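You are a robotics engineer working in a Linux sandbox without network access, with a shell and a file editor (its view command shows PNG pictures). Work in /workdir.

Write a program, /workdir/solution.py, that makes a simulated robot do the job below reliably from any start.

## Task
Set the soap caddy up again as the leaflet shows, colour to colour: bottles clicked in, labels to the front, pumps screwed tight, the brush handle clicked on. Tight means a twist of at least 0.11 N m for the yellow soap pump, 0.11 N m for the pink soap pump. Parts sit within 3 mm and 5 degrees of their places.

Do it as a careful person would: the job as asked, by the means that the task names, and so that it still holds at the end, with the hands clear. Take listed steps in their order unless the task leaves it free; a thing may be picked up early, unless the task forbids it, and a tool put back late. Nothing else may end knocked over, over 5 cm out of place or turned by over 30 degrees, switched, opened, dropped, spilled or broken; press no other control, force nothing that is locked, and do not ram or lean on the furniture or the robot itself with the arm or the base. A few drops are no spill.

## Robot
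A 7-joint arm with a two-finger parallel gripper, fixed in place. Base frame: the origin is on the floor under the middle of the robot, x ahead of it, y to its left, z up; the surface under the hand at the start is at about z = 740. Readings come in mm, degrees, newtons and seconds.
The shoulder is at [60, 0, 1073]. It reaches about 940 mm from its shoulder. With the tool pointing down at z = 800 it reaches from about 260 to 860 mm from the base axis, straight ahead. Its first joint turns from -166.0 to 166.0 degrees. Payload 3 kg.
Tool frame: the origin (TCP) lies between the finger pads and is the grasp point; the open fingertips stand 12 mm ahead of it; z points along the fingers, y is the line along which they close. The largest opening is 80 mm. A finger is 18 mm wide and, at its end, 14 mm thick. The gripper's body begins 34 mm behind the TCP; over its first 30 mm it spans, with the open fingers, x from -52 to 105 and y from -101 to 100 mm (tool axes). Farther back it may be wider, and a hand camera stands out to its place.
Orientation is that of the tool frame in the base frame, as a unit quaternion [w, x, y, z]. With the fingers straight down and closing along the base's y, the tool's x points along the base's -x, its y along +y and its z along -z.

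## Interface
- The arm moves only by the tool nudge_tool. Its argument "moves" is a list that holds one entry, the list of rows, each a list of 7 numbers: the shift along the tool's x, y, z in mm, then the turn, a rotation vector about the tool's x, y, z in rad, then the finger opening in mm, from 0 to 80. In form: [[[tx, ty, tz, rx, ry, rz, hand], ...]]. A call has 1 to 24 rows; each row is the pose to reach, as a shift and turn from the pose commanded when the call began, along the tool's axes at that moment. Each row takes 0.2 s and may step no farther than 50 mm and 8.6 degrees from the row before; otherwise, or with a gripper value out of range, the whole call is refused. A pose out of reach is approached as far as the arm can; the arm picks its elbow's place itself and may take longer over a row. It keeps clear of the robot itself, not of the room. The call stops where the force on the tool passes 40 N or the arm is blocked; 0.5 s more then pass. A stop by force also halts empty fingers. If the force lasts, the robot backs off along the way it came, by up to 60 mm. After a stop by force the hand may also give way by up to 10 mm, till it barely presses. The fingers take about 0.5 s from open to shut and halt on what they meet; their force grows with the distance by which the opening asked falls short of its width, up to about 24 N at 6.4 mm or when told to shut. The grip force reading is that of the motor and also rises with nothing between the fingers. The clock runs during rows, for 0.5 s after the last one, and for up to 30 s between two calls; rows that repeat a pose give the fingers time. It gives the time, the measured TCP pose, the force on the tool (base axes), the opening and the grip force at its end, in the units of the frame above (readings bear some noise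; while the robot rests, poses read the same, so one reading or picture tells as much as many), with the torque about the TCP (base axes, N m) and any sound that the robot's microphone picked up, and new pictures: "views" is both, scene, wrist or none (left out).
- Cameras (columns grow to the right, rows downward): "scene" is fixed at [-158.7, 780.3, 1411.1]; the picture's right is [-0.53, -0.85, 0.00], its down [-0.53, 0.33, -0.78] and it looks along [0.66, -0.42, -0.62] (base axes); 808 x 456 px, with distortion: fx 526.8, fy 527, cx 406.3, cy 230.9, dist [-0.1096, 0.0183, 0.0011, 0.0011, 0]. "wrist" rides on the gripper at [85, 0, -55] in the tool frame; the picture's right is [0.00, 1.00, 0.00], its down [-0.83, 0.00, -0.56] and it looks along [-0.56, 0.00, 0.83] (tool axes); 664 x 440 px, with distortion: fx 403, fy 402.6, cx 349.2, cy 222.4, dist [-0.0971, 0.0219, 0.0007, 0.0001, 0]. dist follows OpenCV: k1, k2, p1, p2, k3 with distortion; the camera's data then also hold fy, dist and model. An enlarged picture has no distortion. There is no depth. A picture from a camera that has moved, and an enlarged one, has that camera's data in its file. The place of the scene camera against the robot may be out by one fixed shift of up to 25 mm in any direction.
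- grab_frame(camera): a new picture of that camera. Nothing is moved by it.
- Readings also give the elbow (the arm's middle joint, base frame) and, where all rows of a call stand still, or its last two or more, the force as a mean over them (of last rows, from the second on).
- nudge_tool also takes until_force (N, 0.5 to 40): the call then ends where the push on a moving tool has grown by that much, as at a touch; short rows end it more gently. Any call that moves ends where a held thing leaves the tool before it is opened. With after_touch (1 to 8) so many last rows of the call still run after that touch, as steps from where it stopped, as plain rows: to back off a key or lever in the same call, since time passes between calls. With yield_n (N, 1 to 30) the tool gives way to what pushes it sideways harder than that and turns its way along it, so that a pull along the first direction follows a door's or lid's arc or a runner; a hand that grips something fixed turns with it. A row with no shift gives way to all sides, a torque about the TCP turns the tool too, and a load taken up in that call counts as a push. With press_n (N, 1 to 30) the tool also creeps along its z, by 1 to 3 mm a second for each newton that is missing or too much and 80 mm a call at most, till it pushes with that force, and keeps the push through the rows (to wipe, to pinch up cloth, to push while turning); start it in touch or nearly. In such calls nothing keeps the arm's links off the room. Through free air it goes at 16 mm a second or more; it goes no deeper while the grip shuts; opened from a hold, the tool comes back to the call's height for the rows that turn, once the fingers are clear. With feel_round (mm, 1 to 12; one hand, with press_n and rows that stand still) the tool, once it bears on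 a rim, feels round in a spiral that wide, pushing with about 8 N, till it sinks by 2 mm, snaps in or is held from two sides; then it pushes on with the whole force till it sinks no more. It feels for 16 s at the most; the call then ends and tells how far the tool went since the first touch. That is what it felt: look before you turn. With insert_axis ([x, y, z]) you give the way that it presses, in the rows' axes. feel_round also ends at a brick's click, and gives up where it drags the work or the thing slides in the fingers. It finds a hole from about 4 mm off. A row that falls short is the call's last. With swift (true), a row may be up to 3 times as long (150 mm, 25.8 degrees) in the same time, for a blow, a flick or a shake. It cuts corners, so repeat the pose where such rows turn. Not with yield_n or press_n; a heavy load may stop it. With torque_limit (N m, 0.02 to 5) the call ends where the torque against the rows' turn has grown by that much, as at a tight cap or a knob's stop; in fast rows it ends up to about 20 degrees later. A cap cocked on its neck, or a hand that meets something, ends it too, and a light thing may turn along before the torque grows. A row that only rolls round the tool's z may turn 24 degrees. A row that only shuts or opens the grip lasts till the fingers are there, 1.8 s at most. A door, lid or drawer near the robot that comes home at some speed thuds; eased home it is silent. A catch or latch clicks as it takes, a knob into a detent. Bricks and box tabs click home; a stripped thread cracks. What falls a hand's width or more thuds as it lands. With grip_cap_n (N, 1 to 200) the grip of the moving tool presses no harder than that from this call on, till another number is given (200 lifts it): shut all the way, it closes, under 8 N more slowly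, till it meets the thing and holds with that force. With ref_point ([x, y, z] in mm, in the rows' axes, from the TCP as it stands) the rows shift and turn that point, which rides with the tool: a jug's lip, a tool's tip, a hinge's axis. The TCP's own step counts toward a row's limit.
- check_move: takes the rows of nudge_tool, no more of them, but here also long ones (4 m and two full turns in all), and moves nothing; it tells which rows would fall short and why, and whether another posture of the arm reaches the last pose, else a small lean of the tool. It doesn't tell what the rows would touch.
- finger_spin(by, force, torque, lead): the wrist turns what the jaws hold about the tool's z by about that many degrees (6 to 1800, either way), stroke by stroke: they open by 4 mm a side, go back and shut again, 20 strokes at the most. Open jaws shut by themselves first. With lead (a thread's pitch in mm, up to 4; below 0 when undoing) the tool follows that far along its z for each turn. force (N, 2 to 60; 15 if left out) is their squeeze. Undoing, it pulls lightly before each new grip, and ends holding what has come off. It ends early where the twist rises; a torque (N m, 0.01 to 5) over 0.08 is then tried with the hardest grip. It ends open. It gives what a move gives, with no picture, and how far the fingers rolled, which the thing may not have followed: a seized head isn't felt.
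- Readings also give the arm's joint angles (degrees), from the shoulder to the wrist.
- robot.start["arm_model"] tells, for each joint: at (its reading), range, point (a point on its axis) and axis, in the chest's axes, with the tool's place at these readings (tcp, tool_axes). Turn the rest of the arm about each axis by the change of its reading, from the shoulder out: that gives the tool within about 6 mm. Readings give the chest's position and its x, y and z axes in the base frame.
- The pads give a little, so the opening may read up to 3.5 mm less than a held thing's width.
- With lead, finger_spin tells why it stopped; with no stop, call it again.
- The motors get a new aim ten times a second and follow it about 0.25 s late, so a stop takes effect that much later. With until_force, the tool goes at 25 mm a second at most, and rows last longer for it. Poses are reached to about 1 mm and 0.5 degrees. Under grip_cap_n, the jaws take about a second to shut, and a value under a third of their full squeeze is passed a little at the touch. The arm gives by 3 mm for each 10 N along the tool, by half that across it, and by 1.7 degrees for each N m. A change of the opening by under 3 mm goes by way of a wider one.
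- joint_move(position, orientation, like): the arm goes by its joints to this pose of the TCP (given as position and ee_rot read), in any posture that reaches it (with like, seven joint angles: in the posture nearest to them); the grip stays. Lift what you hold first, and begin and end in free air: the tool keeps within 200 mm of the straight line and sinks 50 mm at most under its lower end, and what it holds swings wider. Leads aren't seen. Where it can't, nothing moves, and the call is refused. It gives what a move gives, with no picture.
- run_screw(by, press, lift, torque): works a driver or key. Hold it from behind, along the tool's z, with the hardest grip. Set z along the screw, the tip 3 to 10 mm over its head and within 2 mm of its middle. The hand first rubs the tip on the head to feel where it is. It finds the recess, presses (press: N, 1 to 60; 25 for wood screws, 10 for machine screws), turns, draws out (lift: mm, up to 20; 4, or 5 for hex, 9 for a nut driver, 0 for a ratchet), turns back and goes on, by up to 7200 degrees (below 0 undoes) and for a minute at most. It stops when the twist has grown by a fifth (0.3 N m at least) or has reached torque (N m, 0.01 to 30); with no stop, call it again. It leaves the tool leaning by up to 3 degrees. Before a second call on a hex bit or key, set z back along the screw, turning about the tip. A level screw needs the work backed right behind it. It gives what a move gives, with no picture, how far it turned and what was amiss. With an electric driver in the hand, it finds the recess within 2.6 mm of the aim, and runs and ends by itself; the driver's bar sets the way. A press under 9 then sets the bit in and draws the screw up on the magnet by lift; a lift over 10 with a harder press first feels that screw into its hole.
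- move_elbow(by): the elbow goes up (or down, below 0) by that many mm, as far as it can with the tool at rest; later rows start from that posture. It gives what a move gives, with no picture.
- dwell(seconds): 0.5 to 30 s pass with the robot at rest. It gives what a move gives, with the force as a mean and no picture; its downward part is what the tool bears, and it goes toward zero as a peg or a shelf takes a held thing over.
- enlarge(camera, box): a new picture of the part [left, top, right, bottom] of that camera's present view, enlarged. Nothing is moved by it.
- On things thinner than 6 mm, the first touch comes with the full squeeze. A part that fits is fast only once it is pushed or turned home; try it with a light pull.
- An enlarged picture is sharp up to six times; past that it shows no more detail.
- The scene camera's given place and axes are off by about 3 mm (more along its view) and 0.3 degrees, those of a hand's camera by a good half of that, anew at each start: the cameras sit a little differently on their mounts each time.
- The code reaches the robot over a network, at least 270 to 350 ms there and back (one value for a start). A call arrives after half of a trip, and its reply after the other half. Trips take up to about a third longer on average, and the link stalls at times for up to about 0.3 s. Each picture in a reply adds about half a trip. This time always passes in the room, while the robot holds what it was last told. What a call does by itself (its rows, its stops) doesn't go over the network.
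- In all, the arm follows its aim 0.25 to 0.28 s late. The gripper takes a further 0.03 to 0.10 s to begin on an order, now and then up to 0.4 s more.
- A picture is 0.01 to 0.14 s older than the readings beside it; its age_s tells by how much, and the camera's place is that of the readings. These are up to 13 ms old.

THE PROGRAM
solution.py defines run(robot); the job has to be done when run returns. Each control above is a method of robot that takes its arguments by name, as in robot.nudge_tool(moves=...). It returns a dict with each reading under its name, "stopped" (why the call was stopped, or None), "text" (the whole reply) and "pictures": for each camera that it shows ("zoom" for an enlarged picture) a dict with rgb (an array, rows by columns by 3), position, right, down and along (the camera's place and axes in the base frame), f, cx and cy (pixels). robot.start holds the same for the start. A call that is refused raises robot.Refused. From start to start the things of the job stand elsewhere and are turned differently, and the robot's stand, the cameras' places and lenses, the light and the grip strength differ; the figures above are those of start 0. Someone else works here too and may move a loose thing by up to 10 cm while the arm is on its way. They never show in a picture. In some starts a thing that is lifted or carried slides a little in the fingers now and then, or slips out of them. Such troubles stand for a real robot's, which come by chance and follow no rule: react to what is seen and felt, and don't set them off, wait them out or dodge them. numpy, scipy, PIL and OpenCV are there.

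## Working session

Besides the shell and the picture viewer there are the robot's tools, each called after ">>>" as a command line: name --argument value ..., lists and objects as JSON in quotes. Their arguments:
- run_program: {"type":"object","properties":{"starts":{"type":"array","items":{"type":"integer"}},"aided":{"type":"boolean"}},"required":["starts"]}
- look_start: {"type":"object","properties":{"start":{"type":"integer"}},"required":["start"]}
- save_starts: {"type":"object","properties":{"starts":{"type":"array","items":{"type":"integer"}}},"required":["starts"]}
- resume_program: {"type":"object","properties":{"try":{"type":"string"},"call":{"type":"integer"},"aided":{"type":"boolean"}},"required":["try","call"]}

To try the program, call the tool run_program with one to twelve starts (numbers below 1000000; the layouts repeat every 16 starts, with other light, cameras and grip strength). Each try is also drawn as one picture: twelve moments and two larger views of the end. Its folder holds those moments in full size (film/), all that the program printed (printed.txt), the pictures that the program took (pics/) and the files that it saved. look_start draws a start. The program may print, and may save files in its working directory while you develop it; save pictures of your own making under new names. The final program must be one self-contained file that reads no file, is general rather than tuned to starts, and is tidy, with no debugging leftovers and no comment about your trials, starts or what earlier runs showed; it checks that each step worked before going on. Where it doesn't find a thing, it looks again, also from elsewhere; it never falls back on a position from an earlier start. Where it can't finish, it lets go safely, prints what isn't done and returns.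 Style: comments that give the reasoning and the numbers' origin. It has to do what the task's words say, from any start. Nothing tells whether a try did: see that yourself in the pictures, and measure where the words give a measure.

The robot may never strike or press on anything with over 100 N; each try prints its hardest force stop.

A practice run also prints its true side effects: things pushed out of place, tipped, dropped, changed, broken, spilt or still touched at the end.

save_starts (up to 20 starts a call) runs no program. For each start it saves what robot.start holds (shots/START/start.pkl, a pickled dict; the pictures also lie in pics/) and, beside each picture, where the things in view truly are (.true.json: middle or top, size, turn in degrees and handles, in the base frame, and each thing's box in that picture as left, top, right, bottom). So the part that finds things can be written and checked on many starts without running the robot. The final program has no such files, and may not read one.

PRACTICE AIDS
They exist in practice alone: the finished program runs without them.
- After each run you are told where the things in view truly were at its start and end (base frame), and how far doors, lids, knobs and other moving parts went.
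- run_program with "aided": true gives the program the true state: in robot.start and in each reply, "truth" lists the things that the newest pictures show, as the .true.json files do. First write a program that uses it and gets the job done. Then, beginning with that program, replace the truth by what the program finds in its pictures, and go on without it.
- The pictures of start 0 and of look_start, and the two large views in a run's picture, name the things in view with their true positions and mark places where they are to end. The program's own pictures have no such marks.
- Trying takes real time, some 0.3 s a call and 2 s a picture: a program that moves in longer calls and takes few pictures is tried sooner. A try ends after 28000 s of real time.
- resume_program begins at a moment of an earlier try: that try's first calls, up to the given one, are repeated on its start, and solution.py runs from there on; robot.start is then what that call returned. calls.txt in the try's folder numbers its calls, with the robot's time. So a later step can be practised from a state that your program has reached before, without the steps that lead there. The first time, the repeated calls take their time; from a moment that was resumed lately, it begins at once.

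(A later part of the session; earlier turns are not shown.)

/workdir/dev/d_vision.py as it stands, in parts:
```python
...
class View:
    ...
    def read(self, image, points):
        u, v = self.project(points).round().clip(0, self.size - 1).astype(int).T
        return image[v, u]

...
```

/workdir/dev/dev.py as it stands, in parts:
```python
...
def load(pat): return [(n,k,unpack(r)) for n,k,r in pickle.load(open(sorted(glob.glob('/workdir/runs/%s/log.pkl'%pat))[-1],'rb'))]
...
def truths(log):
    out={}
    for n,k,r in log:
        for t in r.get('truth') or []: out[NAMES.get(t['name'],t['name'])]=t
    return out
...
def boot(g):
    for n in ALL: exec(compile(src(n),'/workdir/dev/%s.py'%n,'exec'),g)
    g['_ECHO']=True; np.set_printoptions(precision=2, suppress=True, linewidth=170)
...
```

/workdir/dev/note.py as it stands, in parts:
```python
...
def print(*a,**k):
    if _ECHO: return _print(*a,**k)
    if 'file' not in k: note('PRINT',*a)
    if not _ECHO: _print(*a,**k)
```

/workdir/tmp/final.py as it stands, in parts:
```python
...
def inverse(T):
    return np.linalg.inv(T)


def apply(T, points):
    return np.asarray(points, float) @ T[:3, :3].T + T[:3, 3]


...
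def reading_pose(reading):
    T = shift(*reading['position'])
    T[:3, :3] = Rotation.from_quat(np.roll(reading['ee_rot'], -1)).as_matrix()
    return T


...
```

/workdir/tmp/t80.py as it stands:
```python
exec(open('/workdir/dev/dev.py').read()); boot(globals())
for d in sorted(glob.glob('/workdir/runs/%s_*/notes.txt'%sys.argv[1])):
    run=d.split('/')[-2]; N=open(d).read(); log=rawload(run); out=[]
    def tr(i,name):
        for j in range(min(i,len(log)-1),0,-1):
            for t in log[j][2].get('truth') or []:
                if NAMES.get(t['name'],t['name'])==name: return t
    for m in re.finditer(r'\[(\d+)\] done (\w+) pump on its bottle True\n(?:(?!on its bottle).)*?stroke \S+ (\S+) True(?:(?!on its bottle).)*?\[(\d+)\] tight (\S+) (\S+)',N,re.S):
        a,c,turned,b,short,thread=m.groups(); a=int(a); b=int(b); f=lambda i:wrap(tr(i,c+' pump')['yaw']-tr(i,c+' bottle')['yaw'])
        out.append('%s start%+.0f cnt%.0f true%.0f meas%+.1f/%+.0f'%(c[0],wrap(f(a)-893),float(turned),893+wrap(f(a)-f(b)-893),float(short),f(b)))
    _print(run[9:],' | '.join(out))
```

```bash
cd /workdir; ls -d dev_bak*; grep -h "plan brush handle" runs/03[2-9]*/notes.txt runs/040*/notes.txt | awk '{print $NF}' | sort | uniq -c; grep -h "plan brush handle" runs/04[5-7]*/notes.txt | awk '{print $NF}' | sort | uniq -c; export OMP_NUM_THREADS=1; cat > tmp/t95.py <<'E'
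exec(open('/workdir/dev/dev.py').read()); boot(globals())
import os
for d in sorted(glob.glob('/workdir/runs/03[3-9]*')+glob.glob('/workdir/runs/04*')):
    if not os.path.exists(d+'/notes.txt'): continue
    L=[int(m.group(1)) for m in re.finditer(r'\[(\d+)\] plan brush handle',open(d+'/notes.txt').read())]
    if not L: continue
    log=pickle.load(open(d+'/log.pkl','rb'))
    for a in L:
        for i in range(a,min(a+25,len(log)-1)):
            n,k,r=log[i]
            if n=='nudge_tool' and k['moves'][0][-1][6]==0 and len(k['moves'][0])==1:
                q=log[i+1][2]; m=np.array(log[i+1][1].get('moves',[[[0]*7]])[0])
                tr=truths(log[i-5:i]).get('brush handle')
                off=apply(inverse(reading_pose(r)),np.array(tr['centre'])+[0,0,39]).round(1) if tr else None
                print(d[-13:],'w',r['grip_width'],'gf',r['grip_force'],'z',r['position'][2],off,len(m),round(np.linalg.norm(m[-1,:3])),'->',q.get('grip_width'),q.get('grip_force'),(q.get('stopped') or '')[:18]); break
E
python tmp/t95.py
```

```text
dev_bak_032
dev_bak_036
dev_bak_038
dev_bak_046
      1 101.14]
      1 108.28]
      1 80.82]
      1 81.61]
      1 81.9]
      1 82.23]
      1 82.24]
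      1 82.3]
     41 97.0]
      1 98.61]
      1 99.18]
      1 99.23]
      1 80.0]
     40 97.0]
s/033_start32 w 24.3 gf 45.2 z 844.2 [ 1.8 -0.3 -0.8] 14 84 -> 24.3 44.9 
s/033_start34 w 23.8 gf 33.1 z 846.8 [-2.  -0.4  1.8] 14 84 -> 23.8 33.0 
s/033_start35 w 23.9 gf 36.2 z 845.2 [-0.8  0.3  0.2] 14 84 -> 23.9 35.9 
s/033_start38 w 24.1 gf 23.8 z 844.3 [ 1.5  0.7 -0.7] 14 84 -> 24.0 23.9 
s/033_start40 w 24.2 gf 32.1 z 845.7 [ 0.8 -0.9  0.7] 14 84 -> 24.2 31.9 
s/033_start42 w 24.7 gf 33.3 z 844.9 [ 1.3 -0.7 -0.1] 14 84 -> 24.7 33.8 
s/033_start45 w 24.4 gf 21.8 z 846.8 [-2.7  0.6  1.9] 14 84 -> 24.4 22.0 
s/033_start46 w 24.3 gf 35.6 z 844.4 [ 0.5 -0.1 -0.6] 14 83 -> 24.3 34.7 
s/033_start47 w 24.2 gf 28.2 z 844.4 [ 0.  -2.  -0.6] 14 84 -> 24.2 27.5 
ns/033_start5 w 24.2 gf 38.2 z 844.7 [-1.6  0.  -0.3] 14 84 -> 24.2 37.3 
s/034_start49 w 23.6 gf 41.7 z 843.4 [ 3.6 -0.1 -2.1] 14 88 -> 23.6 42.0 
s/034_start52 w 24.4 gf 21.1 z 843.5 [ 1.5 -1.4 -1.5] 14 84 -> 24.4 21.0 
s/034_start55 w 24.0 gf 31.8 z 844.9 [-0.5  0.5 -0.1] 14 84 -> 24.0 32.0 
s/034_start57 w 23.9 gf 30.0 z 842.9 [ 0.4 -0.5 -2.2] 14 83 -> 23.9 30.1 
s/034_start58 w 23.7 gf 31.1 z 844.6 [ 1.2  1.4 -0.4] 14 84 -> 23.7 30.7 
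s/034_start59 w 23.7 gf 44.1 z 845.7 [-0.5 -1.1  0.7] 14 84 -> 23.7 44.1 
s/034_start61 w 24.5 gf 41.3 z 844.7 [-2.3 -1.6 -0.3] 14 84 -> 24.5 40.9 
s/036_start66 w 24.2 gf 28.9 z 843.5 [ 1.6 -1.2 -1.5] 14 84 -> 24.2 29.3 
s/036_start66 w 24.0 gf 29.3 z 837.6 [-1.2 -0.7  0.8] 4 24 -> 24.0 28.9 
s/036_start69 w 23.7 gf 42.8 z 844.0 [-0.2  0.5 -1. ] 14 83 -> 23.7 43.3 
s/036_start76 w 24.1 gf 38.8 z 844.0 [ 0.5  0.2 -1.1] 14 84 -> 24.1 38.9 
s/037_start69 w 23.5 gf 42.7 z 847.9 [-0.5  0.4  2.9] 14 84 -> 23.5 43.1 
s/037_start71 w 23.3 gf 44.9 z 851.7 [-1.  -1.3  6.6] 13 81 -> 23.3 45.2 
s/038_start64 w 24.0 gf 42.6 z 843.3 [-0.7 -0.7 -1.7] 14 83 -> 24.0 41.5 
s/038_start64 w 23.4 gf 41.6 z 760.7 [53.1  0.5 -5.2] 2 12 -> 23.4 41.8 
s/038_start66 w 24.1 gf 28.3 z 845.2 [ 0.1 -2.7  0.2] 14 84 -> 24.1 29.2 
s/038_start66 w 23.2 gf 29.0 z 761.3 [-47.9   3.2 -18.3] 3 16 -> 23.2 28.8 
s/038_start66 w 23.2 gf 29.0 z 761.3 [-47.9   3.2 -18.3] 3 16 -> 23.2 28.8 
s/038_start69 w 23.4 gf 42.8 z 845.5 [ 1.5 -0.6  0.5] 14 84 -> 23.4 43.3 
s/038_start69 w 23.9 gf 42.9 z 920.0 [-0.2 -0.8  1. ] 2 8 -> 23.9 43.5 
s/038_start76 w 23.4 gf 39.3 z 763.7 [-55.7   1.  -13.3] 11 68 -> 23.4 39.4 
s/039_start67 w 24.2 gf 25.0 z 846.2 [ 0.1 -1.1  1.2] 14 84 -> 24.2 24.7 
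s/039_start67 w 23.7 gf 24.9 z 760.1 [-30.4   0.3 -23.7] 2 12 -> 23.7 24.7 
s/039_start71 w 24.1 gf 44.9 z 844.8 [-1.  -1.3 -0.2] 14 84 -> 24.0 44.8 
s/039_start71 w 23.1 gf 45.1 z 919.2 [ 2.6 -1.6  0.2] 2 12 -> 23.1 45.0 
s/039_start73 w 24.0 gf 31.7 z 844.9 [1.3 0.7 0.4] 14 84 -> 24.0 30.4 
s/039_start74 w 23.7 gf 21.5 z 844.4 [-1.   1.6 -0.6] 14 84 -> 23.7 20.8 
s/039_start74 w 23.6 gf 21.5 z 760.4 [ 31.7  -1.9 -22.9] 2 12 -> 23.6 21.5 
s/039_start76 w 24.2 gf 39.1 z 844.0 [ 1.2 -0.4 -1. ] 14 84 -> 24.2 38.9 
s/039_start76 w 23.0 gf 39.5 z 760.4 [-47.9  -1.  -19.3] 2 12 -> 23.0 39.7 
s/039_start78 w 24.2 gf 25.7 z 843.0 [ 2.3 -1.4 -2. ] 14 88 -> 24.2 26.2 
s/039_start78 w 23.7 gf 25.6 z 760.6 [ 56.7   1.  -16.1] 2 12 -> 23.7 25.0 
s/040_start80 w 24.6 gf 23.2 z 845.4 [-0.7 -0.8  0.4] 14 84 -> 24.6 22.6 
s/040_start81 w 24.1 gf 34.4 z 843.3 [ 0.8  0.3 -1.8] 14 83 -> 24.1 34.2 
s/040_start82 w 24.2 gf 42.3 z 844.8 [ 0.4 -0.2 -0.2] 14 83 -> 24.2 41.7 
s/040_start91 w 24.1 gf 44.1 z 845.2 [0.2 0.1 0.2] 14 84 -> 24.1 43.8 
045_start1016 w 24.1 gf 43.0 z 845.1 [0.4 1.  0.1] 14 84 -> 24.1 43.1 
045_start1017 w 24.4 gf 21.9 z 844.0 [ 0.1  0.3 -1.2] 14 84 -> 0.3 16.1 stopped in row 11:
045_start1017 w 23.6 gf 21.9 z 845.2 [-0.2 -0.2  0.1] 14 84 -> 23.6 22.3 
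045_start1047 w 23.3 gf 42.1 z 844.0 [ 0.4 -2.1 -1. ] 14 84 -> 23.3 41.7 
045_start1053 w 24.0 gf 30.2 z 844.8 [ 1.4  1.4 -0.2] 14 84 -> 24.0 29.8 
045_start1055 w 24.2 gf 38.7 z 844.9 [-0.9 -0.1  0.2] 14 84 -> 24.1 39.2 
045_start1059 w 24.6 gf 21.7 z 845.4 [ 0.8 -1.5  0.4] 14 84 -> 23.7 22.1 
045_start1060 w 23.5 gf 25.9 z 844.2 [ 1.3 -1.5 -0.8] 14 84 -> 23.5 25.5 
s/045_start86 w 24.3 gf 36.8 z 844.1 [-0.2  0.6 -0.9] 14 84 -> 24.3 36.2 
/046_start200 w 24.3 gf 30.0 z 844.7 [ 0.4 -0.5 -0.3] 15 94 -> 24.3 30.3 
/046_start201 w 24.0 gf 25.5 z 845.9 [-0.   0.7  1. ] 15 94 -> 24.0 26.1 
/046_start201 w 23.8 gf 26.4 z 845.6 [-1.5  0.2  1.2] 15 94 -> 23.8 26.1 
/046_start201 w 23.8 gf 26.5 z 844.9 [0.6 0.2 0.1] 15 94 -> 23.8 26.1 
/046_start202 w 24.0 gf 42.7 z 844.1 [ 1.5 -1.  -0.9] 15 94 -> 24.0 42.6 
/046_start203 w 23.8 gf 28.2 z 845.1 [0.1 0.3 0.1] 15 94 -> 23.8 28.0 
/046_start204 w 24.5 gf 23.3 z 844.7 [ 2.1 -1.  -0.3] 15 94 -> 24.5 23.1 
/046_start205 w 23.5 gf 39.7 z 846.4 [1.7 0.5 1.4] 15 94 -> 23.5 39.8 
/046_start206 w 24.3 gf 34.4 z 843.6 [ 2.2 -0.2 -1.4] 15 94 -> 24.3 34.3 
/046_start207 w 24.3 gf 27.8 z 844.4 [-0.2  0.1 -0.6] 15 93 -> 24.3 27.6 
/046_start209 w 23.5 gf 44.0 z 844.1 [ 0.8 -1.1 -0.9] 16 98 -> 22.9 43.9 
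/046_start210 w 24.0 gf 42.3 z 844.6 [-1.2  0.3 -0.4] 15 94 -> 24.0 41.8 
/046_start211 w 24.1 gf 45.2 z 845.0 [ 1.9 -0.8 -0. ] 15 94 -> 24.1 45.1 
/047_start208 w 23.6 gf 25.0 z 844.2 [ 1.2 -0.7 -0.8] 15 94 -> 23.6 25.2 
/047_start209 w 24.3 gf 44.0 z 843.7 [ 1.1 -1.4 -1.5] 15 93 -> 0.0 33.9 stopped in row 11:
/047_start209 w 23.6 gf 43.7 z 844.5 [-1.   0.3 -0.5] 15 94 -> 23.6 44.0 
/047_start212 w 23.5 gf 32.1 z 845.2 [ 0.1 -0.5  0.2] 15 94 -> 0.1 25.3 stopped in row 15:
/047_start212 w 24.2 gf 31.9 z 845.1 [ 0.4 -1.9  0.1] 15 94 -> 24.2 32.5 
/047_start213 w 23.6 gf 26.1 z 845.5 [0.4 0.2 0.5] 15 94 -> 23.6 25.6 
/047_start214 w 24.1 gf 36.5 z 845.1 [ 1.8 -0.5  0.1] 15 94 -> 0.0 29.0 stopped in row 10:
/047_start214 w 24.1 gf 36.6 z 845.8 [1.3 0.2 0.8] 15 94 -> 0.0 28.4 stopped in row 13:
/047_start214 w 24.3 gf 37.1 z 845.9 [-0.9 -1.7  0.9] 15 94 -> 0.0 28.5 stopped in row 13:
/047_start214 w 24.1 gf 37.0 z 845.4 [0.6 1.1 0.4] 15 94 -> 0.2 28.7 stopped in row 15:
/047_start214 w 24.2 gf 37.1 z 845.3 [ 0.  -1.6  0.3] 15 94 -> 24.2 37.5 
/047_start215 w 23.4 gf 43.2 z 843.9 [-0.7 -1.3 -1.1] 15 94 -> 23.4 43.2 
/047_start216 w 24.3 gf 30.6 z 844.3 [ 0.5 -1.4 -0.7] 15 94 -> 24.3 31.1 
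/047_start217 w 24.5 gf 30.4 z 844.4 [ 1.3 -0.8 -1.5] 15 94 -> 24.5 29.5 
/047_start218 w 24.2 gf 27.3 z 844.2 [ 2.5 -1.2 -0.8] 16 98 -> 23.4 27.4 
/047_start219 w 24.0 gf 22.1 z 844.5 [-0.8  0.1 -0.5] 15 94 -> 24.0 21.8 
/047_start220 w 24.1 gf 33.9 z 845.0 [-1.2  0.  -0. ] 15 94 -> 24.1 34.0 
/047_start221 w 23.6 gf 30.8 z 845.0 [ 0.  -0.3 -0. ] 15 94 -> 23.6 30.7 
```

```bash
cd /workdir; export OMP_NUM_THREADS=1 OPENBLAS_NUM_THREADS=1; python tmp/t72.py '047*'; python tmp/t80.py '047*'
```

```text
run start pink short true_short b_before asked b_after b_end p_end
24
[[ 47.  214.    0.    3.5   3.   -2.   -0.2  -1.   -1.    3. ]]
short err 0.06416666666666665 0.6991656734200334 true short 1.7083333333333333 1.485461955831324
b_after-asked -1.9488888888888891 0.7605715849296956 b_end -1.4166666666666667 0.6400954789890506 p_end 0.3333333333333333 1.3123346456686351 [ 0.79 -0.46  0.27]
b_after-asked -1.2861111111111112 0.673940641046614 b_end -1.0 1.0801234497346435 p_end 1.0 1.0 [ 0.68  1.73 -0.37]
208 y start+1 cnt897 true893 meas+0.9/+1 | p start+1 cnt897 true892 meas+2.4/+2
209 y start+2 cnt894 true892 meas+2.4/+3 | p start-1 cnt890 true890 meas+2.4/+2
212 y start+2 cnt894 true895 meas-0.1/+0 | p start+1 cnt888 true890 meas+3.0/+4
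213 y start+2 cnt896 true895 meas+0.9/+0 | p start+3 cnt895 true895 meas+2.6/+1
214 y start+2 cnt892 true892 meas+3.5/+3 | p start+1 cnt894 true892 meas+1.2/+2
215 y start+2 cnt894 true893 meas+0.9/+2 | p start+0 cnt889 true886 meas+6.5/+7 | p start+2 cnt890 true892 meas+4.3/+3
216 y start+0 cnt893 true891 meas+1.7/+2 | p start+0 cnt895 true894 meas-0.7/-1
217 y start+1 cnt895 true892 meas+1.1/+2 | p start+1 cnt891 true889 meas+4.6/+5 | p start+2 cnt893 true892 meas+3.5/+3
218 y start+1 cnt896 true894 meas+0.2/+0 | p start+1 cnt896 true896 meas-1.1/-2
219 y start+0 cnt894 true892 meas+1.3/+1 | p start+0 cnt895 true892 meas+1.4/+1
220 y start-1 cnt890 true890 meas+1.7/+2 | p start+1 cnt889 true890 meas+3.7/+4
221 y start+1 cnt891 true891 meas+2.2/+3 | p start+0 cnt891 true890 meas+3.1/+3
```

```bash
cd /workdir; cat dev/a_geom.py; sed -n 1,133p dev/d_vision.py
```

```text
import collections
import functools
import heapq
import itertools
import re

import cv2
import numpy as np
from scipy.spatial import ConvexHull
from scipy.spatial.transform import Rotation

# ---------------------------------------------------------------------------
# Poses: 4 x 4 matrices, in mm and degrees
# ---------------------------------------------------------------------------

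X, Y, Z = np.eye(3)
TABLE = 740.0


def shift(x=0.0, y=0.0, z=0.0):
    T = np.eye(4)
    T[:3, 3] = x, y, z
    return T


def turn(axis, degrees):
    return twisted(np.r_[0, 0, 0, unit(axis) * np.radians(degrees)])


def unit(v):
    v = np.asarray(v, float)
    return v / np.maximum(np.linalg.norm(v, axis=-1, keepdims=True), 1e-9)


def inverse(T):
    return np.linalg.inv(T)


def apply(T, points):
    return np.asarray(points, float) @ T[:3, :3].T + T[:3, 3]


def rotvec(T):
    return Rotation.from_matrix(T[..., :3, :3]).as_rotvec()


def twisted(twist):
    """The pose made of a shift and a rotation vector (rad); many at once if given in rows."""
    twist = np.asarray(twist, float)
    rows = twist.reshape(-1, 6)
    T = np.tile(np.eye(4), (len(rows), 1, 1))
    T[:, :3, :3], T[:, :3, 3] = Rotation.from_rotvec(rows[:, 3:]).as_matrix(), rows[:, :3]
    return T.reshape(twist.shape[:-1] + (4, 4))


def gap(A, B):
    """How far two poses are apart: mm and degrees."""
    return np.linalg.norm(A[:3, 3] - B[:3, 3]), np.degrees(np.linalg.norm(rotvec(inverse(A) @ B)))


def twist_of(T):
    return np.concatenate([T[..., :3, 3], rotvec(T)], axis=-1)


def heading(v):
    return np.degrees(np.arctan2(v[1], v[0]))


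def angle(u, v):
    return np.degrees(np.arccos(np.clip(unit(u) @ unit(v), -1, 1)))


def wrap(degrees):
    return (degrees + 180) % 360 - 180


def about(point, T):
    """The turn T, made about a point."""
    return shift(*point) @ T @ shift(*-np.asarray(point, float))


def swing(u, v):
    """The smallest turn that takes direction u into v."""
    axis = np.cross(u, v)
    if np.linalg.norm(axis) < 1e-9:
        axis = np.cross(u, [0.6, 0.64, 0.48])
    return turn(axis, angle(u, v))


# ---------------------------------------------------------------------------
# Shapes: unions of convex pieces, used both for seeing and for keeping clear
# ---------------------------------------------------------------------------

def block(xs, ys, zs, rounding=0.0):
    corners = np.array(list(itertools.product(xs, ys, zs)), float)
    if not rounding:
        return corners
    outward = np.sign(corners - corners.mean(0))
    octant = unit([p for p in itertools.product(range(4), repeat=3) if sum(p) == 3])
    return np.vstack([c + rounding * s * (octant - 1) for c, s in zip(corners, outward)])


def lathe(*profile, sides=24, at=(0, 0)):
    """A round piece from (radius, height) pairs."""
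    a = np.arange(sides) * 2 * np.pi / sides
    return np.vstack([np.c_[at[0] + r * np.cos(a), at[1] + r * np.sin(a), np.full(sides, z)] for r, z in profile])


def rod(a, b, radius):
    a, b = np.asarray(a, float), np.asarray(b, float)
    return apply(shift(*a) @ swing(Z, unit(b - a)), lathe((radius, 0), (radius, np.linalg.norm(b - a)), sides=12))


def wall(outline, section):
    """The mitred pieces of a closed wall; the section holds (outward offset, height) pairs."""
    outline = np.asarray(outline, float)
    along = unit(np.roll(outline, -1, 0) - outline)
    out = np.c_[along[:, 1], -along[:, 0]]
    before = np.roll(out, 1, 0)
    mitre = (out + before) / (1 + (out * before).sum(1, keepdims=True))
    ribs = [np.array([[*(p + d * m), z] for d, z in section]) for p, m in zip(outline, mitre)]
    return [np.vstack([ribs[i - 1], ribs[i]]) for i in range(len(ribs))]


def oblong(x, half_x, half_y):
    return [(x - half_x, -half_y), (x + half_x, -half_y), (x + half_x, half_y), (x - half_x, half_y)]


class Solid:
    """A union of convex pieces, each given by its corner points and kept as the planes of its faces."""

    def __init__(self, pieces):
        self.hulls = [ConvexHull(corners) for corners in pieces]
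        planes = [h.equations[np.unique(h.equations.round(3), axis=0, return_index=True)[1]] for h in self.hulls]
        self.planes = np.vstack(planes).astype(np.float32)
        self.first = np.cumsum([0] + [len(p) for p in planes[:-1]])
        self.corners = np.vstack(pieces)
        self.middle = (self.corners.min(0) + self.corners.max(0)) / 2
        self.radius = np.linalg.norm(self.corners - self.middle, axis=1).max()

    def heights(self, points):
        return points.astype(np.float32) @ self.planes[:, :3].T + self.planes[:, 3]

    def distance(self, points):
        """Signed distance of points (shape's frame) from the skin; somewhat too small off corners."""
        return np.concatenate([np.maximum.reduceat(self.heights(points[i:i + 4000]), self.first, axis=1).min(1)
                               for i in range(0, len(points), 4000)] or [np.zeros(0)])

    def hides(self, points, eye, grow=-0.15):
        """Whether the shape, grown by so many mm, stands between each point and the eye."""
        hidden = np.zeros(len(points), bool)
        rays = unit(points - eye)
        near = np.linalg.norm(np.cross(rays, self.middle - eye), axis=1) < self.radius + grow + 1
        if near.any():
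            a, b = self.heights(points[near]) - grow, self.heights(eye[None]) - grow
            with np.errstate(divide='ignore', invalid='ignore'):
                cut = a / (a - b)
            enter = np.maximum.reduceat(np.where(a > 0, np.where(b > 0, 2, cut), 0), self.first, axis=1)
            leave = np.minimum.reduceat(np.where((b > 0) & (a <= 0), cut, 1), self.first, axis=1)
            hidden[near] = (enter < leave).any(1)
        return hidden


class Shape(Solid):
    """A solid made of (corner points, colour) pairs, with points along its edges and over its skin."""

    def __init__(self, pieces, spacing=3.0):
        super().__init__([corners for corners, _ in pieces])
        self.colours = np.array([colour for _, colour in pieces])
        skin = np.vstack([self._skin(hull, spacing * 1.3, k) for k, hull in enumerate(self.hulls)])
        skin = skin[self.distance(skin[:, :3] + 0.2 * skin[:, 3:6]) > 0]
        self.skin, self.skin_normal, self.skin_colour = skin[:, :3], skin[:, 3:6], self.colours[skin[:, 6].astype(int)]
        edges = np.vstack([self._edges(hull, spacing, k) for k, hull in enumerate(self.hulls)])
        p, n0, n1 = edges[:, :3], edges[:, 6:9], edges[:, 9:12]

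        def in_other(points, depth=0.0):
            inside = np.maximum.reduceat(self.heights(points), self.first, axis=1) < -depth
            inside[np.arange(len(points)), edges[:, 13].astype(int)] = False
            return inside.any(1)

        # Where another piece buries the edge, or carries one of its faces on, there is no edge to see.
        keep = ~in_other(p, 0.1)
        for n, other in ((n0, n1), (n1, n0)):
            past = p + 0.3 * unit(other - n * (n * other).sum(1)[:, None])
            keep &= ~in_other(past - 0.1 * n) | in_other(past + 0.1 * n)
        edges = edges[keep]
        self.edge, self.edge_along, self.edge_n0, self.edge_n1 = (edges[:, i:i + 3] for i in (0, 3, 6, 9))
        self.edge_length = edges[:, 12]
        self.edge_sharp = (self.edge_n0 * self.edge_n1).sum(1) < np.cos(np.radians(52))
        self.cloud = np.vstack([self.skin, self.edge[self.edge_sharp]])

    @staticmethod
    def _edges(hull, spacing, k):
        rows = []
        normals = hull.equations[:, :3]
        for i, (face, neighbours) in enumerate(zip(hull.simplices, hull.neighbors)):
            for corner, j in enumerate(neighbours):
                if j > i and normals[i] @ normals[j] < 0.9995:
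                    a, b = hull.points[face[corner - 1]], hull.points[face[corner - 2]]
                    length = np.linalg.norm(b - a)
                    n = max(1, round(length / spacing))
                    rest = np.r_[(b - a) / length, normals[i], normals[j], length / n, k]
                    rows.append(np.c_[a + (np.arange(n)[:, None] + 0.5) / n * (b - a), np.tile(rest, (n, 1))])
        return np.vstack(rows)

    @staticmethod
    def _skin(hull, spacing, k):
        """Evenly scattered points (an additive low-discrepancy sequence) with their normals."""
        a, b, c = hull.points[hull.simplices].transpose(1, 0, 2)
        area = np.cumsum(np.linalg.norm(np.cross(b - a, c - a), axis=1) / 2)
        n = max(12, int(area[-1] / spacing ** 2))
        face = np.searchsorted(area, (np.arange(n) + 0.5) / n * area[-1])
        u, v = (np.arange(n)[:, None] * [0.754878, 0.569840] % 1).T[:, :, None]
        u = np.sqrt(u)
        return np.c_[a[face] + u * (b - a)[face] + u * v * (c - b)[face], hull.equations[face, :3], np.full(n, k)]

    def outline(self, eye):
        """The edge points seen from the eye: their indices, and which of them are on a silhouette."""
        to_eye = unit(eye - self.edge)
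        f0, f1 = (self.edge_n0 * to_eye).sum(1), (self.edge_n1 * to_eye).sum(1)
        rim = (f0 > 0) != (f1 > 0)
        seen = np.flatnonzero(rim | (self.edge_sharp & (f0 > 0)))
        seen = seen[~self.hides(self.edge[seen] + 0.4 * to_eye[seen], eye)]
        return seen, rim[seen]


# ---------------------------------------------------------------------------
# Seeing: colours say roughly where a thing is, its edges say exactly
# ---------------------------------------------------------------------------

# Hues as (log red/green, log blue/green), counted from the blue table's, which takes out a camera's cast.
HUES = [(BLUE, 0, 0), (BLUE, -0.05, 0.06), (GREY, 0.13, -0.13), (GREY, 0.2, -0.2), (BRISTLE, 0.22, -0.4),
        (WOOD, 0.37, -0.44), (WOOD, 0.44, -0.62), (YELLOW, 0.29, -0.68), (YELLOW, 0.37, -1.0),
        (PINK, 0.44, -0.08), (PINK, 0.66, 0), (PURPLE, 0.42, 0.42), (DARK, 0.24, 0.19)]

# What a pixel's colour (column) says for a surface of some colour (row) being there. Kindred colours,
# and the colours that steel mirrors, count neither way.
AGREEMENT = np.full((UNKNOWN + 1, UNKNOWN + 1), -0.6, np.float32)
AGREEMENT[:, BLUE], AGREEMENT[:, UNKNOWN] = -1, 0
for _a, _b in ((WOOD, BRISTLE), (WOOD, YELLOW), (BRISTLE, YELLOW), (BRISTLE, GREY), (PURPLE, DARK)):
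    AGREEMENT[_a, _b] = AGREEMENT[_b, _a] = 0
AGREEMENT[range(BLUE), range(BLUE)] = 1

_k = np.arange(110) + 0.5                      # directions spread evenly over the sphere (golden angle)
DIRECTIONS = np.c_[np.sqrt(1 - (1 - _k / 55) ** 2)[:, None] * np.c_[np.cos(2.39996 * _k), np.sin(2.39996 * _k)],
                   1 - _k / 55]
CUBE_TURNS = twisted(np.c_[np.zeros((24, 3)), Rotation.create_group('O').as_rotvec()])

# How far a pose may be off, as shifts (mm) and turns (rad) along and about three axes.
STANDING = np.array([1, 1, 0, 0, 0, 1])
RESTING = np.array([1, 1, 0.2, 0.1, 0.1, 1])
TUMBLED = np.ones(6)


def hues(rgb):
    return np.log((rgb[..., ::2] + 4) / (rgb[..., 1:2] + 4))


class Camera:
    """Keeps the correction of a camera's given place, how far off that is said to be, and the table's hue."""

    def __init__(self, picture, mm, degrees):
        self.correction, self.doubt = np.eye(4), np.repeat([mm, np.radians(degrees)], 3)
        # A cast shifts all hues between cool and warm, but the table stays the bluest of what fills a
        # twentieth of the picture.
        hue = hues(cv2.GaussianBlur(picture['rgb'].astype(np.float32), (0, 0), 2))[::2, ::2].reshape(-1, 2)
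        line = np.arange(-0.45, 0.1, 0.01)[:, None] * [1, -1]
        shares = np.array([(np.abs(hue - point).max(1) < 0.05).mean() for point in line])
        self.table_hue = line[np.argmax(shares >= min(0.05, shares.max()))]
        for _ in range(3):
            self.table_hue = np.median(hue[np.linalg.norm(hue - self.table_hue, axis=1) < 0.08], axis=0)


class View:
    """A picture without distortion, its pixels sorted by colour, and the robot's parts that are in it."""

    def __init__(self, picture, camera, robot_parts):
        self.camera, self.robot_parts = camera, robot_parts
        self.given = shift(*picture['position'])
        self.given[:3, :3] = Rotation.from_matrix(np.c_[picture['right'], picture['down'], picture['along']]).as_matrix()
        self.f = picture['f']
        self.K = np.array([[self.f, 0, picture['cx']], [0, picture.get('fy', self.f), picture['cy']], [0, 0, 1]])
        rgb = cv2.undistort(picture['rgb'].astype(np.float32), self.K, np.array(picture.get('dist', [0.0] * 5)))
        rgb = cv2.GaussianBlur(rgb, (0, 0), 0.7)
        self.size = np.array(rgb.shape[1::-1])
        self.light = np.log(rgb + 20)          # so that an edge counts alike in light and shade
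        hue = hues(rgb) - camera.table_hue
        table = np.linalg.norm(hue, axis=2) < 0.09             # its gloss makes it a little paler from some sides
        if table.mean() > 0.03:
            hue -= np.median(hue[table], axis=0)
        nearest = np.argmin([(hue[..., 0] - r) ** 2 + (hue[..., 1] - b) ** 2 for _, r, b in HUES], axis=0)
        self.colours = np.array([colour for colour, _, _ in HUES], np.uint8)[nearest]
        for solid, pose in robot_parts:
            self.colours[self.cover(solid, pose, 2)] = UNKNOWN

    @property
    def pose(self):
        return self.given @ self.camera.correction

    def project(self, points):
        """Pixel places; points behind the camera land far outside the picture."""
        p = apply(inverse(self.pose), points) @ self.K.T
        return p[..., :2] / np.maximum(p[..., 2:], 1e-3)

    def rays(self, pixels):
        return (pixels - self.K[:2, 2]) / np.diag(self.K)[:2] @ self.pose[:3, :2].T + self.pose[:3, 2]

    def at_height(self, pixels, z):
        rays, eye = self.rays(pixels), self.pose[:3, 3]
        return eye + rays * ((z - eye[2]) / np.minimum(rays[..., 2], -0.02))[..., None]

    def cover(self, solid, pose, grow):
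        """The pixels that a solid covers, and so many more all round."""
        mask = np.zeros(self.size[::-1], np.uint8)
        for hull in solid.hulls:
            corners = apply(pose, hull.points[hull.vertices])
            corners = corners[apply(inverse(self.pose), corners)[:, 2] > 10]
            if len(corners) > 2:
                cv2.fillConvexPoly(mask, cv2.convexHull(self.project(corners).round().astype(np.int32)), 1)
        return cv2.dilate(mask, np.ones((2 * grow + 1,) * 2, np.uint8)) > 0

    def shows(self, points, others):
        """Which points are in the picture and not behind the robot or one of the other things."""
        pixels = self.project(points)
        shown = ((pixels > 3) & (pixels < self.size - 4)).all(1)
        for solid, pose in self.robot_parts + [(other.shape, other.pose) for other in others]:
            back = inverse(pose)
            shown[shown] = ~solid.hides(apply(back, points[shown]), apply(back, self.pose[:3, 3]), grow=0.4)
        return shown

    def read(self, image, points):
        u, v = self.project(points).round().clip(0, self.size - 1).astype(int).T
        return image[v, u]

    def colours_at(self, points, others):
        return np.where(self.shows(points, others), self.read(self.colours, points), UNKNOWN)

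    def broad_grey(self, points, mm):
        """Which points lie on a patch of grey that is over so many mm wide, at their distance."""
        size = int(mm * self.f / np.linalg.norm(points[0] - self.pose[:3, 3])) + 2
        disc = cv2.getStructuringElement(cv2.MORPH_ELLIPSE, (size, size))
        return self.read(cv2.morphologyEx((self.colours == GREY).astype(np.uint8), cv2.MORPH_OPEN, disc), points) > 0

    def unexplained(self, others, table):
        """The colours, with UNKNOWN wherever the other things account for them or the room begins."""
        colours = self.colours.copy()
        for other in others:
            alike = np.isin(colours, other.shape.colours) | (other.printed & (colours != BLUE))
            colours[alike & self.cover(other.shape, other.pose, 2)] = UNKNOWN
        if table is not None:
            grid = np.dstack(np.meshgrid(*(np.arange(2, n, 4) for n in self.size)))
            outside = (table.margin(self.at_height(grid, TABLE)) == 0).astype(np.uint8)
            colours[cv2.resize(outside, tuple(self.size), interpolation=cv2.INTER_NEAREST) > 0] = UNKNOWN
        colours[[0, -1]] = colours[:, [0, -1]] = UNKNOWN
        return colours
```

```bash
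cd /workdir; sed -n 182,410p dev/d_vision.py
```

```text
        to_eye = -np.einsum('nji,nj->ni', seen[:, :3, :3], seen[:, :3, 3])
        weights = self.weights[(to_eye @ DIRECTIONS.T).argmax(1)]
        return (weights * self.says[self.rows + colours[v, u]]).sum(1)


class Evidence:
    """What some views say of one thing, given where the others are."""

    def __init__(self, thing, views, others, table):
        self.thing, self.views, self.table = thing, views, table
        self.colours = [view.unexplained(others, table) for view in views]
        self.random = np.random.default_rng(len(others))

    def score(self, poses):
        return sum(self.thing.marks.score(poses, *pair) for pair in zip(self.views, self.colours))

    def guesses(self, count, height=None):
        """Poses that each put a point of the thing's main colour on a pixel of that colour: upright with
        the origin at a given height, or else turned any way, on the table or on something low."""
        shape, random, found = self.thing.shape, self.random, [np.zeros((0, 4, 4))]
        main = shape.skin[shape.skin_colour == self.thing.colour]
        for view, colours in zip(self.views, self.colours):
            pixels = np.argwhere(colours == self.thing.colour)[:, ::-1]
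            if len(pixels) < 8:
                continue
            n = count // len(self.views)
            poses = twisted(np.c_[np.zeros((n, 5)), random.uniform(0, 2 * np.pi, n)])
            if height is None:
                poses[::2] = poses[::2] @ CUBE_TURNS[random.integers(24, size=len(poses[::2]))]
                poses[1::2, :3, :3] = Rotation.random(n // 2, random_state=random).as_matrix()
                poses[:, 2, 3] = TABLE - self.lowest(poses) + random.choice([0, 0, 15, 40], n)
            else:
                poses[:, 2, 3] = height
            points = np.einsum('nij,nj->ni', poses[:, :3, :3], random.choice(main, n)) + poses[:, :3, 3]
            poses[:, :3, 3] += view.at_height(random.choice(pixels, n), points[:, 2]) - points
            found.append(poses)
        poses = np.vstack(found)
        if self.thing.printed:                 # it stands to be read: with its front to the robot
            poses = poses[(poses[:, :2, 1] * poses[:, :2, 3]).sum(1) > 0]
        return poses if self.table is None else poses[self.table.margin(poses[:, :3, 3]) > 0]

    def lowest(self, poses):
        return (poses[:, 2, :3] @ self.thing.shape.corners[::3].T).min(1) + poses[:, 2, 3]

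    def climb(self, poses, freedom, mm=12.0, keep=40, axes=np.eye(3)):
        """Improves the best poses by ever smaller random steps along and about the free axes."""
        shape, scores = self.thing.shape, self.score(poses)
        best = np.argsort(-scores)[:keep]
        poses, scores = poses[best], scores[best]
        for step in np.geomspace(mm, 0.6, 14):
            twists = self.random.normal(size=(len(poses), 14, 6)) * freedom * self.random.integers(2, size=(14, 6))
            twists *= np.repeat([step, step / self.thing.lever], 3)
            steps = twisted((twists.reshape(-1, 3) @ axes.T).reshape(twists.shape))
            middles = (poses[:, :3, :3] @ shape.middle + poses[:, :3, 3])[:, None, :, None]
            steps[..., :3, 3:] += middles - steps[..., :3, :3] @ middles
            tried = (steps @ poses[:, None]).reshape(-1, 4, 4)
            if freedom[2]:
                tried[:, 2, 3] += np.maximum(0, TABLE - self.lowest(tried))
            tried = np.concatenate([poses[:, None], tried.reshape(len(poses), -1, 4, 4)], axis=1)
            got = self.score(tried.reshape(-1, 4, 4)).reshape(len(poses), -1)
            poses, scores = tried[np.arange(len(poses)), got.argmax(1)], got.max(1)
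            best = np.argsort(-scores)[:max(6, int(0.85 * len(poses)))]
            poses, scores = poses[best], scores[best]
        return poses[0], scores[0]


class WireEvidence(Evidence):
    """A rack that has fallen on the caddy is grey on grey, and only shows by the run of its wires."""
    WIRES = rack_wires()

    def __init__(self, rack, views, others, caddy):
        super().__init__(rack, views, others, None)
        self.caddy, self.streaks = caddy, []
        # Each pixel gets a complex number, of size up to 1 on an edge and with twice the angle of the edge's
        # normal. Blurred by 1.3 mm, the two edges of a wire run together.
        for view in views:
            grey = view.light.mean(2)
            slope = (cv2.Sobel(grey, cv2.CV_32F, 1, 0) + 1j * cv2.Sobel(grey, cv2.CV_32F, 0, 1)) / 8
            streaks = np.exp(2j * np.angle(slope)) * ((np.abs(slope) - 0.01) / 0.04).clip(0, 1)
            blur = 1.3 * view.f / np.linalg.norm(caddy.middle - view.pose[:3, 3])
            self.streaks.append(cv2.GaussianBlur(np.dstack([streaks.real, streaks.imag]), (0, 0), blur) @ [1, 1j])

    def score(self, poses):
        """Each wire is probed at ten points; a true pose gains about 1.5 in each view."""
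        scores = super().score(poses)
        for view, streaks in zip(self.views, self.streaks):
            a, b = view.project(np.einsum('nij,wej->enwi', poses[:, :3, :3], self.WIRES) + poses[:, None, :3, 3])
            pixels = a + np.linspace(0.05, 0.95, 10)[:, None, None, None] * (b - a)
            u, v = np.moveaxis((pixels + 0.5).clip(0, view.size - 1).astype(int), -1, 0)
            run = (b - a) @ [1, -1j] + 1e-6
            scores = scores - 3 * (streaks[v, u].mean(0) * run ** 2 / np.abs(run)).real.sum(1) / np.abs(run).sum(1)
        return scores

    def best(self, count=10000):
        """The best of poses anywhere over the caddy: half of them about upright, half on any side."""
        places = self.random.uniform([-165, -60, 35, 0, 0, 0], [165, 60, 65, 0, 0, np.pi], (count, 6))
        poses = self.caddy.pose @ twisted(places) @ twisted(self.random.normal(size=(count, 6)) * np.repeat([0, 0.25], 3))
        poses[::2] = poses[::2] @ CUBE_TURNS[self.random.integers(24, size=count // 2)]
        return self.climb(poses @ shift(*-self.thing.shape.middle), TUMBLED, 8, 150)[0]


class Edges:
    """The edges that a thing should show in a view, and how far off the picture's nearest edges are."""
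    STEPS = np.linspace(-2, 2, 25)

    def __init__(self, thing, view, others, reach):
        shape, eye = thing.shape, view.pose[:3, 3]
        seen, rim = shape.outline(apply(inverse(thing.pose), eye))
        points = apply(thing.pose, shape.edge[seen])
        across = np.cross(unit(points - eye), shape.edge_along[seen] @ thing.pose[:3, :3].T)
        length = shape.edge_length[seen] * np.linalg.norm(across, axis=1)
        keep = length > 0.3
        keep[keep] = view.shows((points + 1.5 * unit(eye - points))[keep], others)
        self.points, self.across, self.length, self.rim = points[keep], unit(across[keep]), length[keep], rim[keep]
        self.pixel = np.linalg.norm(self.points - eye, axis=1) / view.f
        self.reach = np.maximum(reach, 0.8 * self.pixel)
        self.off = self.strength = np.zeros(len(self.points))
        if not keep.any():
            return
        offsets = self.reach[:, None] * self.STEPS
        pixels = view.project(self.points[:, None] + offsets[..., None] * self.across[:, None]).astype(np.float32)
        profile = cv2.remap(view.light, pixels, None, cv2.INTER_CUBIC, borderMode=cv2.BORDER_REPLICATE)
        spacing = offsets[:, 1] - offsets[:, 0]
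        change = np.gradient(profile, axis=1) * (self.pixel / spacing)[:, None, None]
        # Gleams and shadows only change the brightness, so a change of hue is the better sign of an outline.
        slope = np.linalg.norm(change - 0.8 * change.mean(2, keepdims=True), axis=2)
        before, here, after = slope[:, :-2], slope[:, 1:-1], slope[:, 2:]
        merit = ((here >= before) & (here > after)) * np.sqrt(here) * np.exp(-self.STEPS[1:-1] ** 2 / 2)
        at = np.arange(len(merit)), merit.argmax(1)
        vertex = (after - before)[at] / np.maximum(2 * (2 * here - before - after)[at], 1e-9)
        self.off = offsets[:, 1:-1][at] + vertex.clip(-0.5, 0.5) * spacing
        # Grain and the table's mottling make steps of up to 3 % a pixel.
        self.strength = (merit[at] > 0) * ((np.linalg.norm(change[:, 1:-1][at], axis=1) - 0.03) / 0.12).clip(0, 1)

    def motion(self, frame):
        """How the edges move across themselves for a shift and turn in some frame."""
        return np.c_[self.across @ frame[:3, :3], np.cross(self.points - frame[:3, 3], self.across) @ frame[:3, :3]]


def fit(doubts, views, others, cameras=(), reaches=(2.5, 1.8, 1.2, 0.8, 0.5, 0.4), frame=None):
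    """Moves things, and corrects cameras, till the edges match. doubts gives each thing's leeway as shifts
    and turns, along the base's axes at its middle or else in the frame given."""
    things = list(doubts)
    leeway = np.maximum(np.concatenate([doubts[t] for t in things] + [c.doubt for c in cameras]), 1e-6)
    moved = np.concatenate([np.zeros(6 * len(things))] + [twist_of(c.correction) for c in cameras])
    for reach in reaches:
        frames = [shift(*t.middle) if frame is None else frame for t in things]
        rows, found = [], []
        for (i, thing), view in itertools.product(enumerate(things), views):
            edges = Edges(thing, view, [t for t in [*things, *others] if t is not thing], reach)
            row = np.zeros((len(edges.off), len(leeway)))
            row[:, 6 * i:6 * i + 6] = edges.motion(frames[i])
            if view.camera in cameras:
                k = 6 * (len(things) + cameras.index(view.camera))
                row[:, k:k + 6] = -edges.motion(view.pose)
            # An edge is good to 0.4 pixels and a model to 0.2 mm; errors repeat along 10 mm of an edge.
            weight = edges.strength * edges.length / 10 / ((0.4 * edges.pixel) ** 2 + 0.2 ** 2)
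            rows.append(row * leeway)
            found.append(np.c_[edges.off, weight, edges.reach])
        J, (off, weight, scale) = np.vstack(rows), np.vstack(found).T
        x = np.zeros(len(leeway))
        for tolerance in (2, 1, 0.7, 0.5, 0.5):
            W = weight / (1 + ((off - J @ x) / (tolerance * scale)) ** 2) ** 2
            x = np.linalg.solve(J.T @ (J * W[:, None]) + np.eye(len(x)), J.T @ (W * off) - moved / leeway)
        moved += x * leeway
        steps = twisted((x * leeway).reshape(-1, 6))
        for thing, F, step in zip(things, frames, steps):
            thing.pose = F @ step @ inverse(F) @ thing.pose
        for camera, step in zip(cameras, steps[len(things):]):
            camera.correction = camera.correction @ step


def support(thing, views, others):
    """How well views bear out a thing's pose: the share of its skin that has the right colour, the share of
    its outline that has an edge, and how much of it they show (1 for one full view)."""
    shape, shown, agreed, lengths = thing.shape, 0.0, np.zeros(4), np.zeros(2)
    pick = slice(None, None, max(1, len(shape.skin) // 400))
    skin, normals, colours = shape.skin[pick], shape.skin_normal[pick], shape.skin_colour[pick]
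    for view in views:
        eye, off_skin = apply(inverse(thing.pose), view.pose[:3, 3]), skin + 0.8 * normals
        area = np.maximum((normals * unit(eye - skin)).sum(1), 0) * ~shape.hides(off_skin, eye)
        found = view.colours_at(apply(thing.pose, off_skin), others)
        seen = (area > 0) & (found != UNKNOWN)
        says, main = AGREEMENT[colours[seen], found[seen]], colours[seen] == thing.colour
        shown += area[seen].sum() / max(area.sum(), 1e-6)
        agreed += area[seen] @ np.c_[says >= 0, np.ones(len(says)), main & (says > 0), main]
        edges = Edges(thing, view, others, 0.8)
        matched = (edges.strength > 0.1) & (np.abs(edges.off) < np.maximum(0.8, edges.pixel))
        lengths += (edges.length * edges.rim) @ np.c_[matched, np.ones(len(matched))]
    # Kindred colours pass, as long as half of the main colour shows as itself.
    colour = agreed[0] / max(agreed[1], 1e-6) * min(1.0, 2 * (agreed[2] + 0.5) / (agreed[3] + 1))
    return colour, lengths[0] / max(lengths[1], 1e-6), shown


def vacated(thing, view, others):
    """Whether the bare table shows where a thing should be."""
    found = view.colours_at(apply(thing.pose, thing.shape.skin[::5]), others)
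    return (found == BLUE).sum() > max(0.6 * (found != UNKNOWN).sum(), 0.3 * len(found))


def which_way(thing, views, others):
    """Of the poses that give the same outline, the one that has the telling part (label, spout, dark side or
    colour marks) in the right place, and its lead over the next. A full view of that part counts 1, and one
    of a place where it is not -1; so a label is also found on the one side that no view shows."""
    shape, poses = thing.shape, thing.pose @ thing.lookalikes
    if len(poses) == 1:
        return thing.pose, np.inf
    telling = (shape.skin_colour != thing.colour) & (np.hypot(*shape.skin.T[:2]) > 13)
    normals, colours = shape.skin_normal[telling], shape.skin_colour[telling]
    points, scores = shape.skin[telling] + 0.5 * normals, np.zeros(len(poses))
    for view in views:
        places = np.vstack([apply(pose, points) for pose in poses])
        found = view.colours_at(places, others)
        if thing.spouted:                      # before something grey, a steel spout neither shows nor fails to
            found[view.broad_grey(places, 10)] = UNKNOWN
        found = found.reshape(len(poses), -1)
        for k, pose in enumerate(poses):
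            eye = apply(inverse(pose), view.pose[:3, 3])
            area = np.maximum((normals * unit(eye - points)).sum(1), 0) * ~shape.hides(points, eye)
            scores[k] += area @ np.select([found[k] == colours, found[k] == UNKNOWN], [1, 0], -1)
    scores /= np.maximum(normals @ DIRECTIONS.T, 0).sum(0).max()
    best = poses[scores.argmax()]
    return best, scores.max() - max(s for s, pose in zip(scores, poses) if gap(best, pose)[1] > 50)
```

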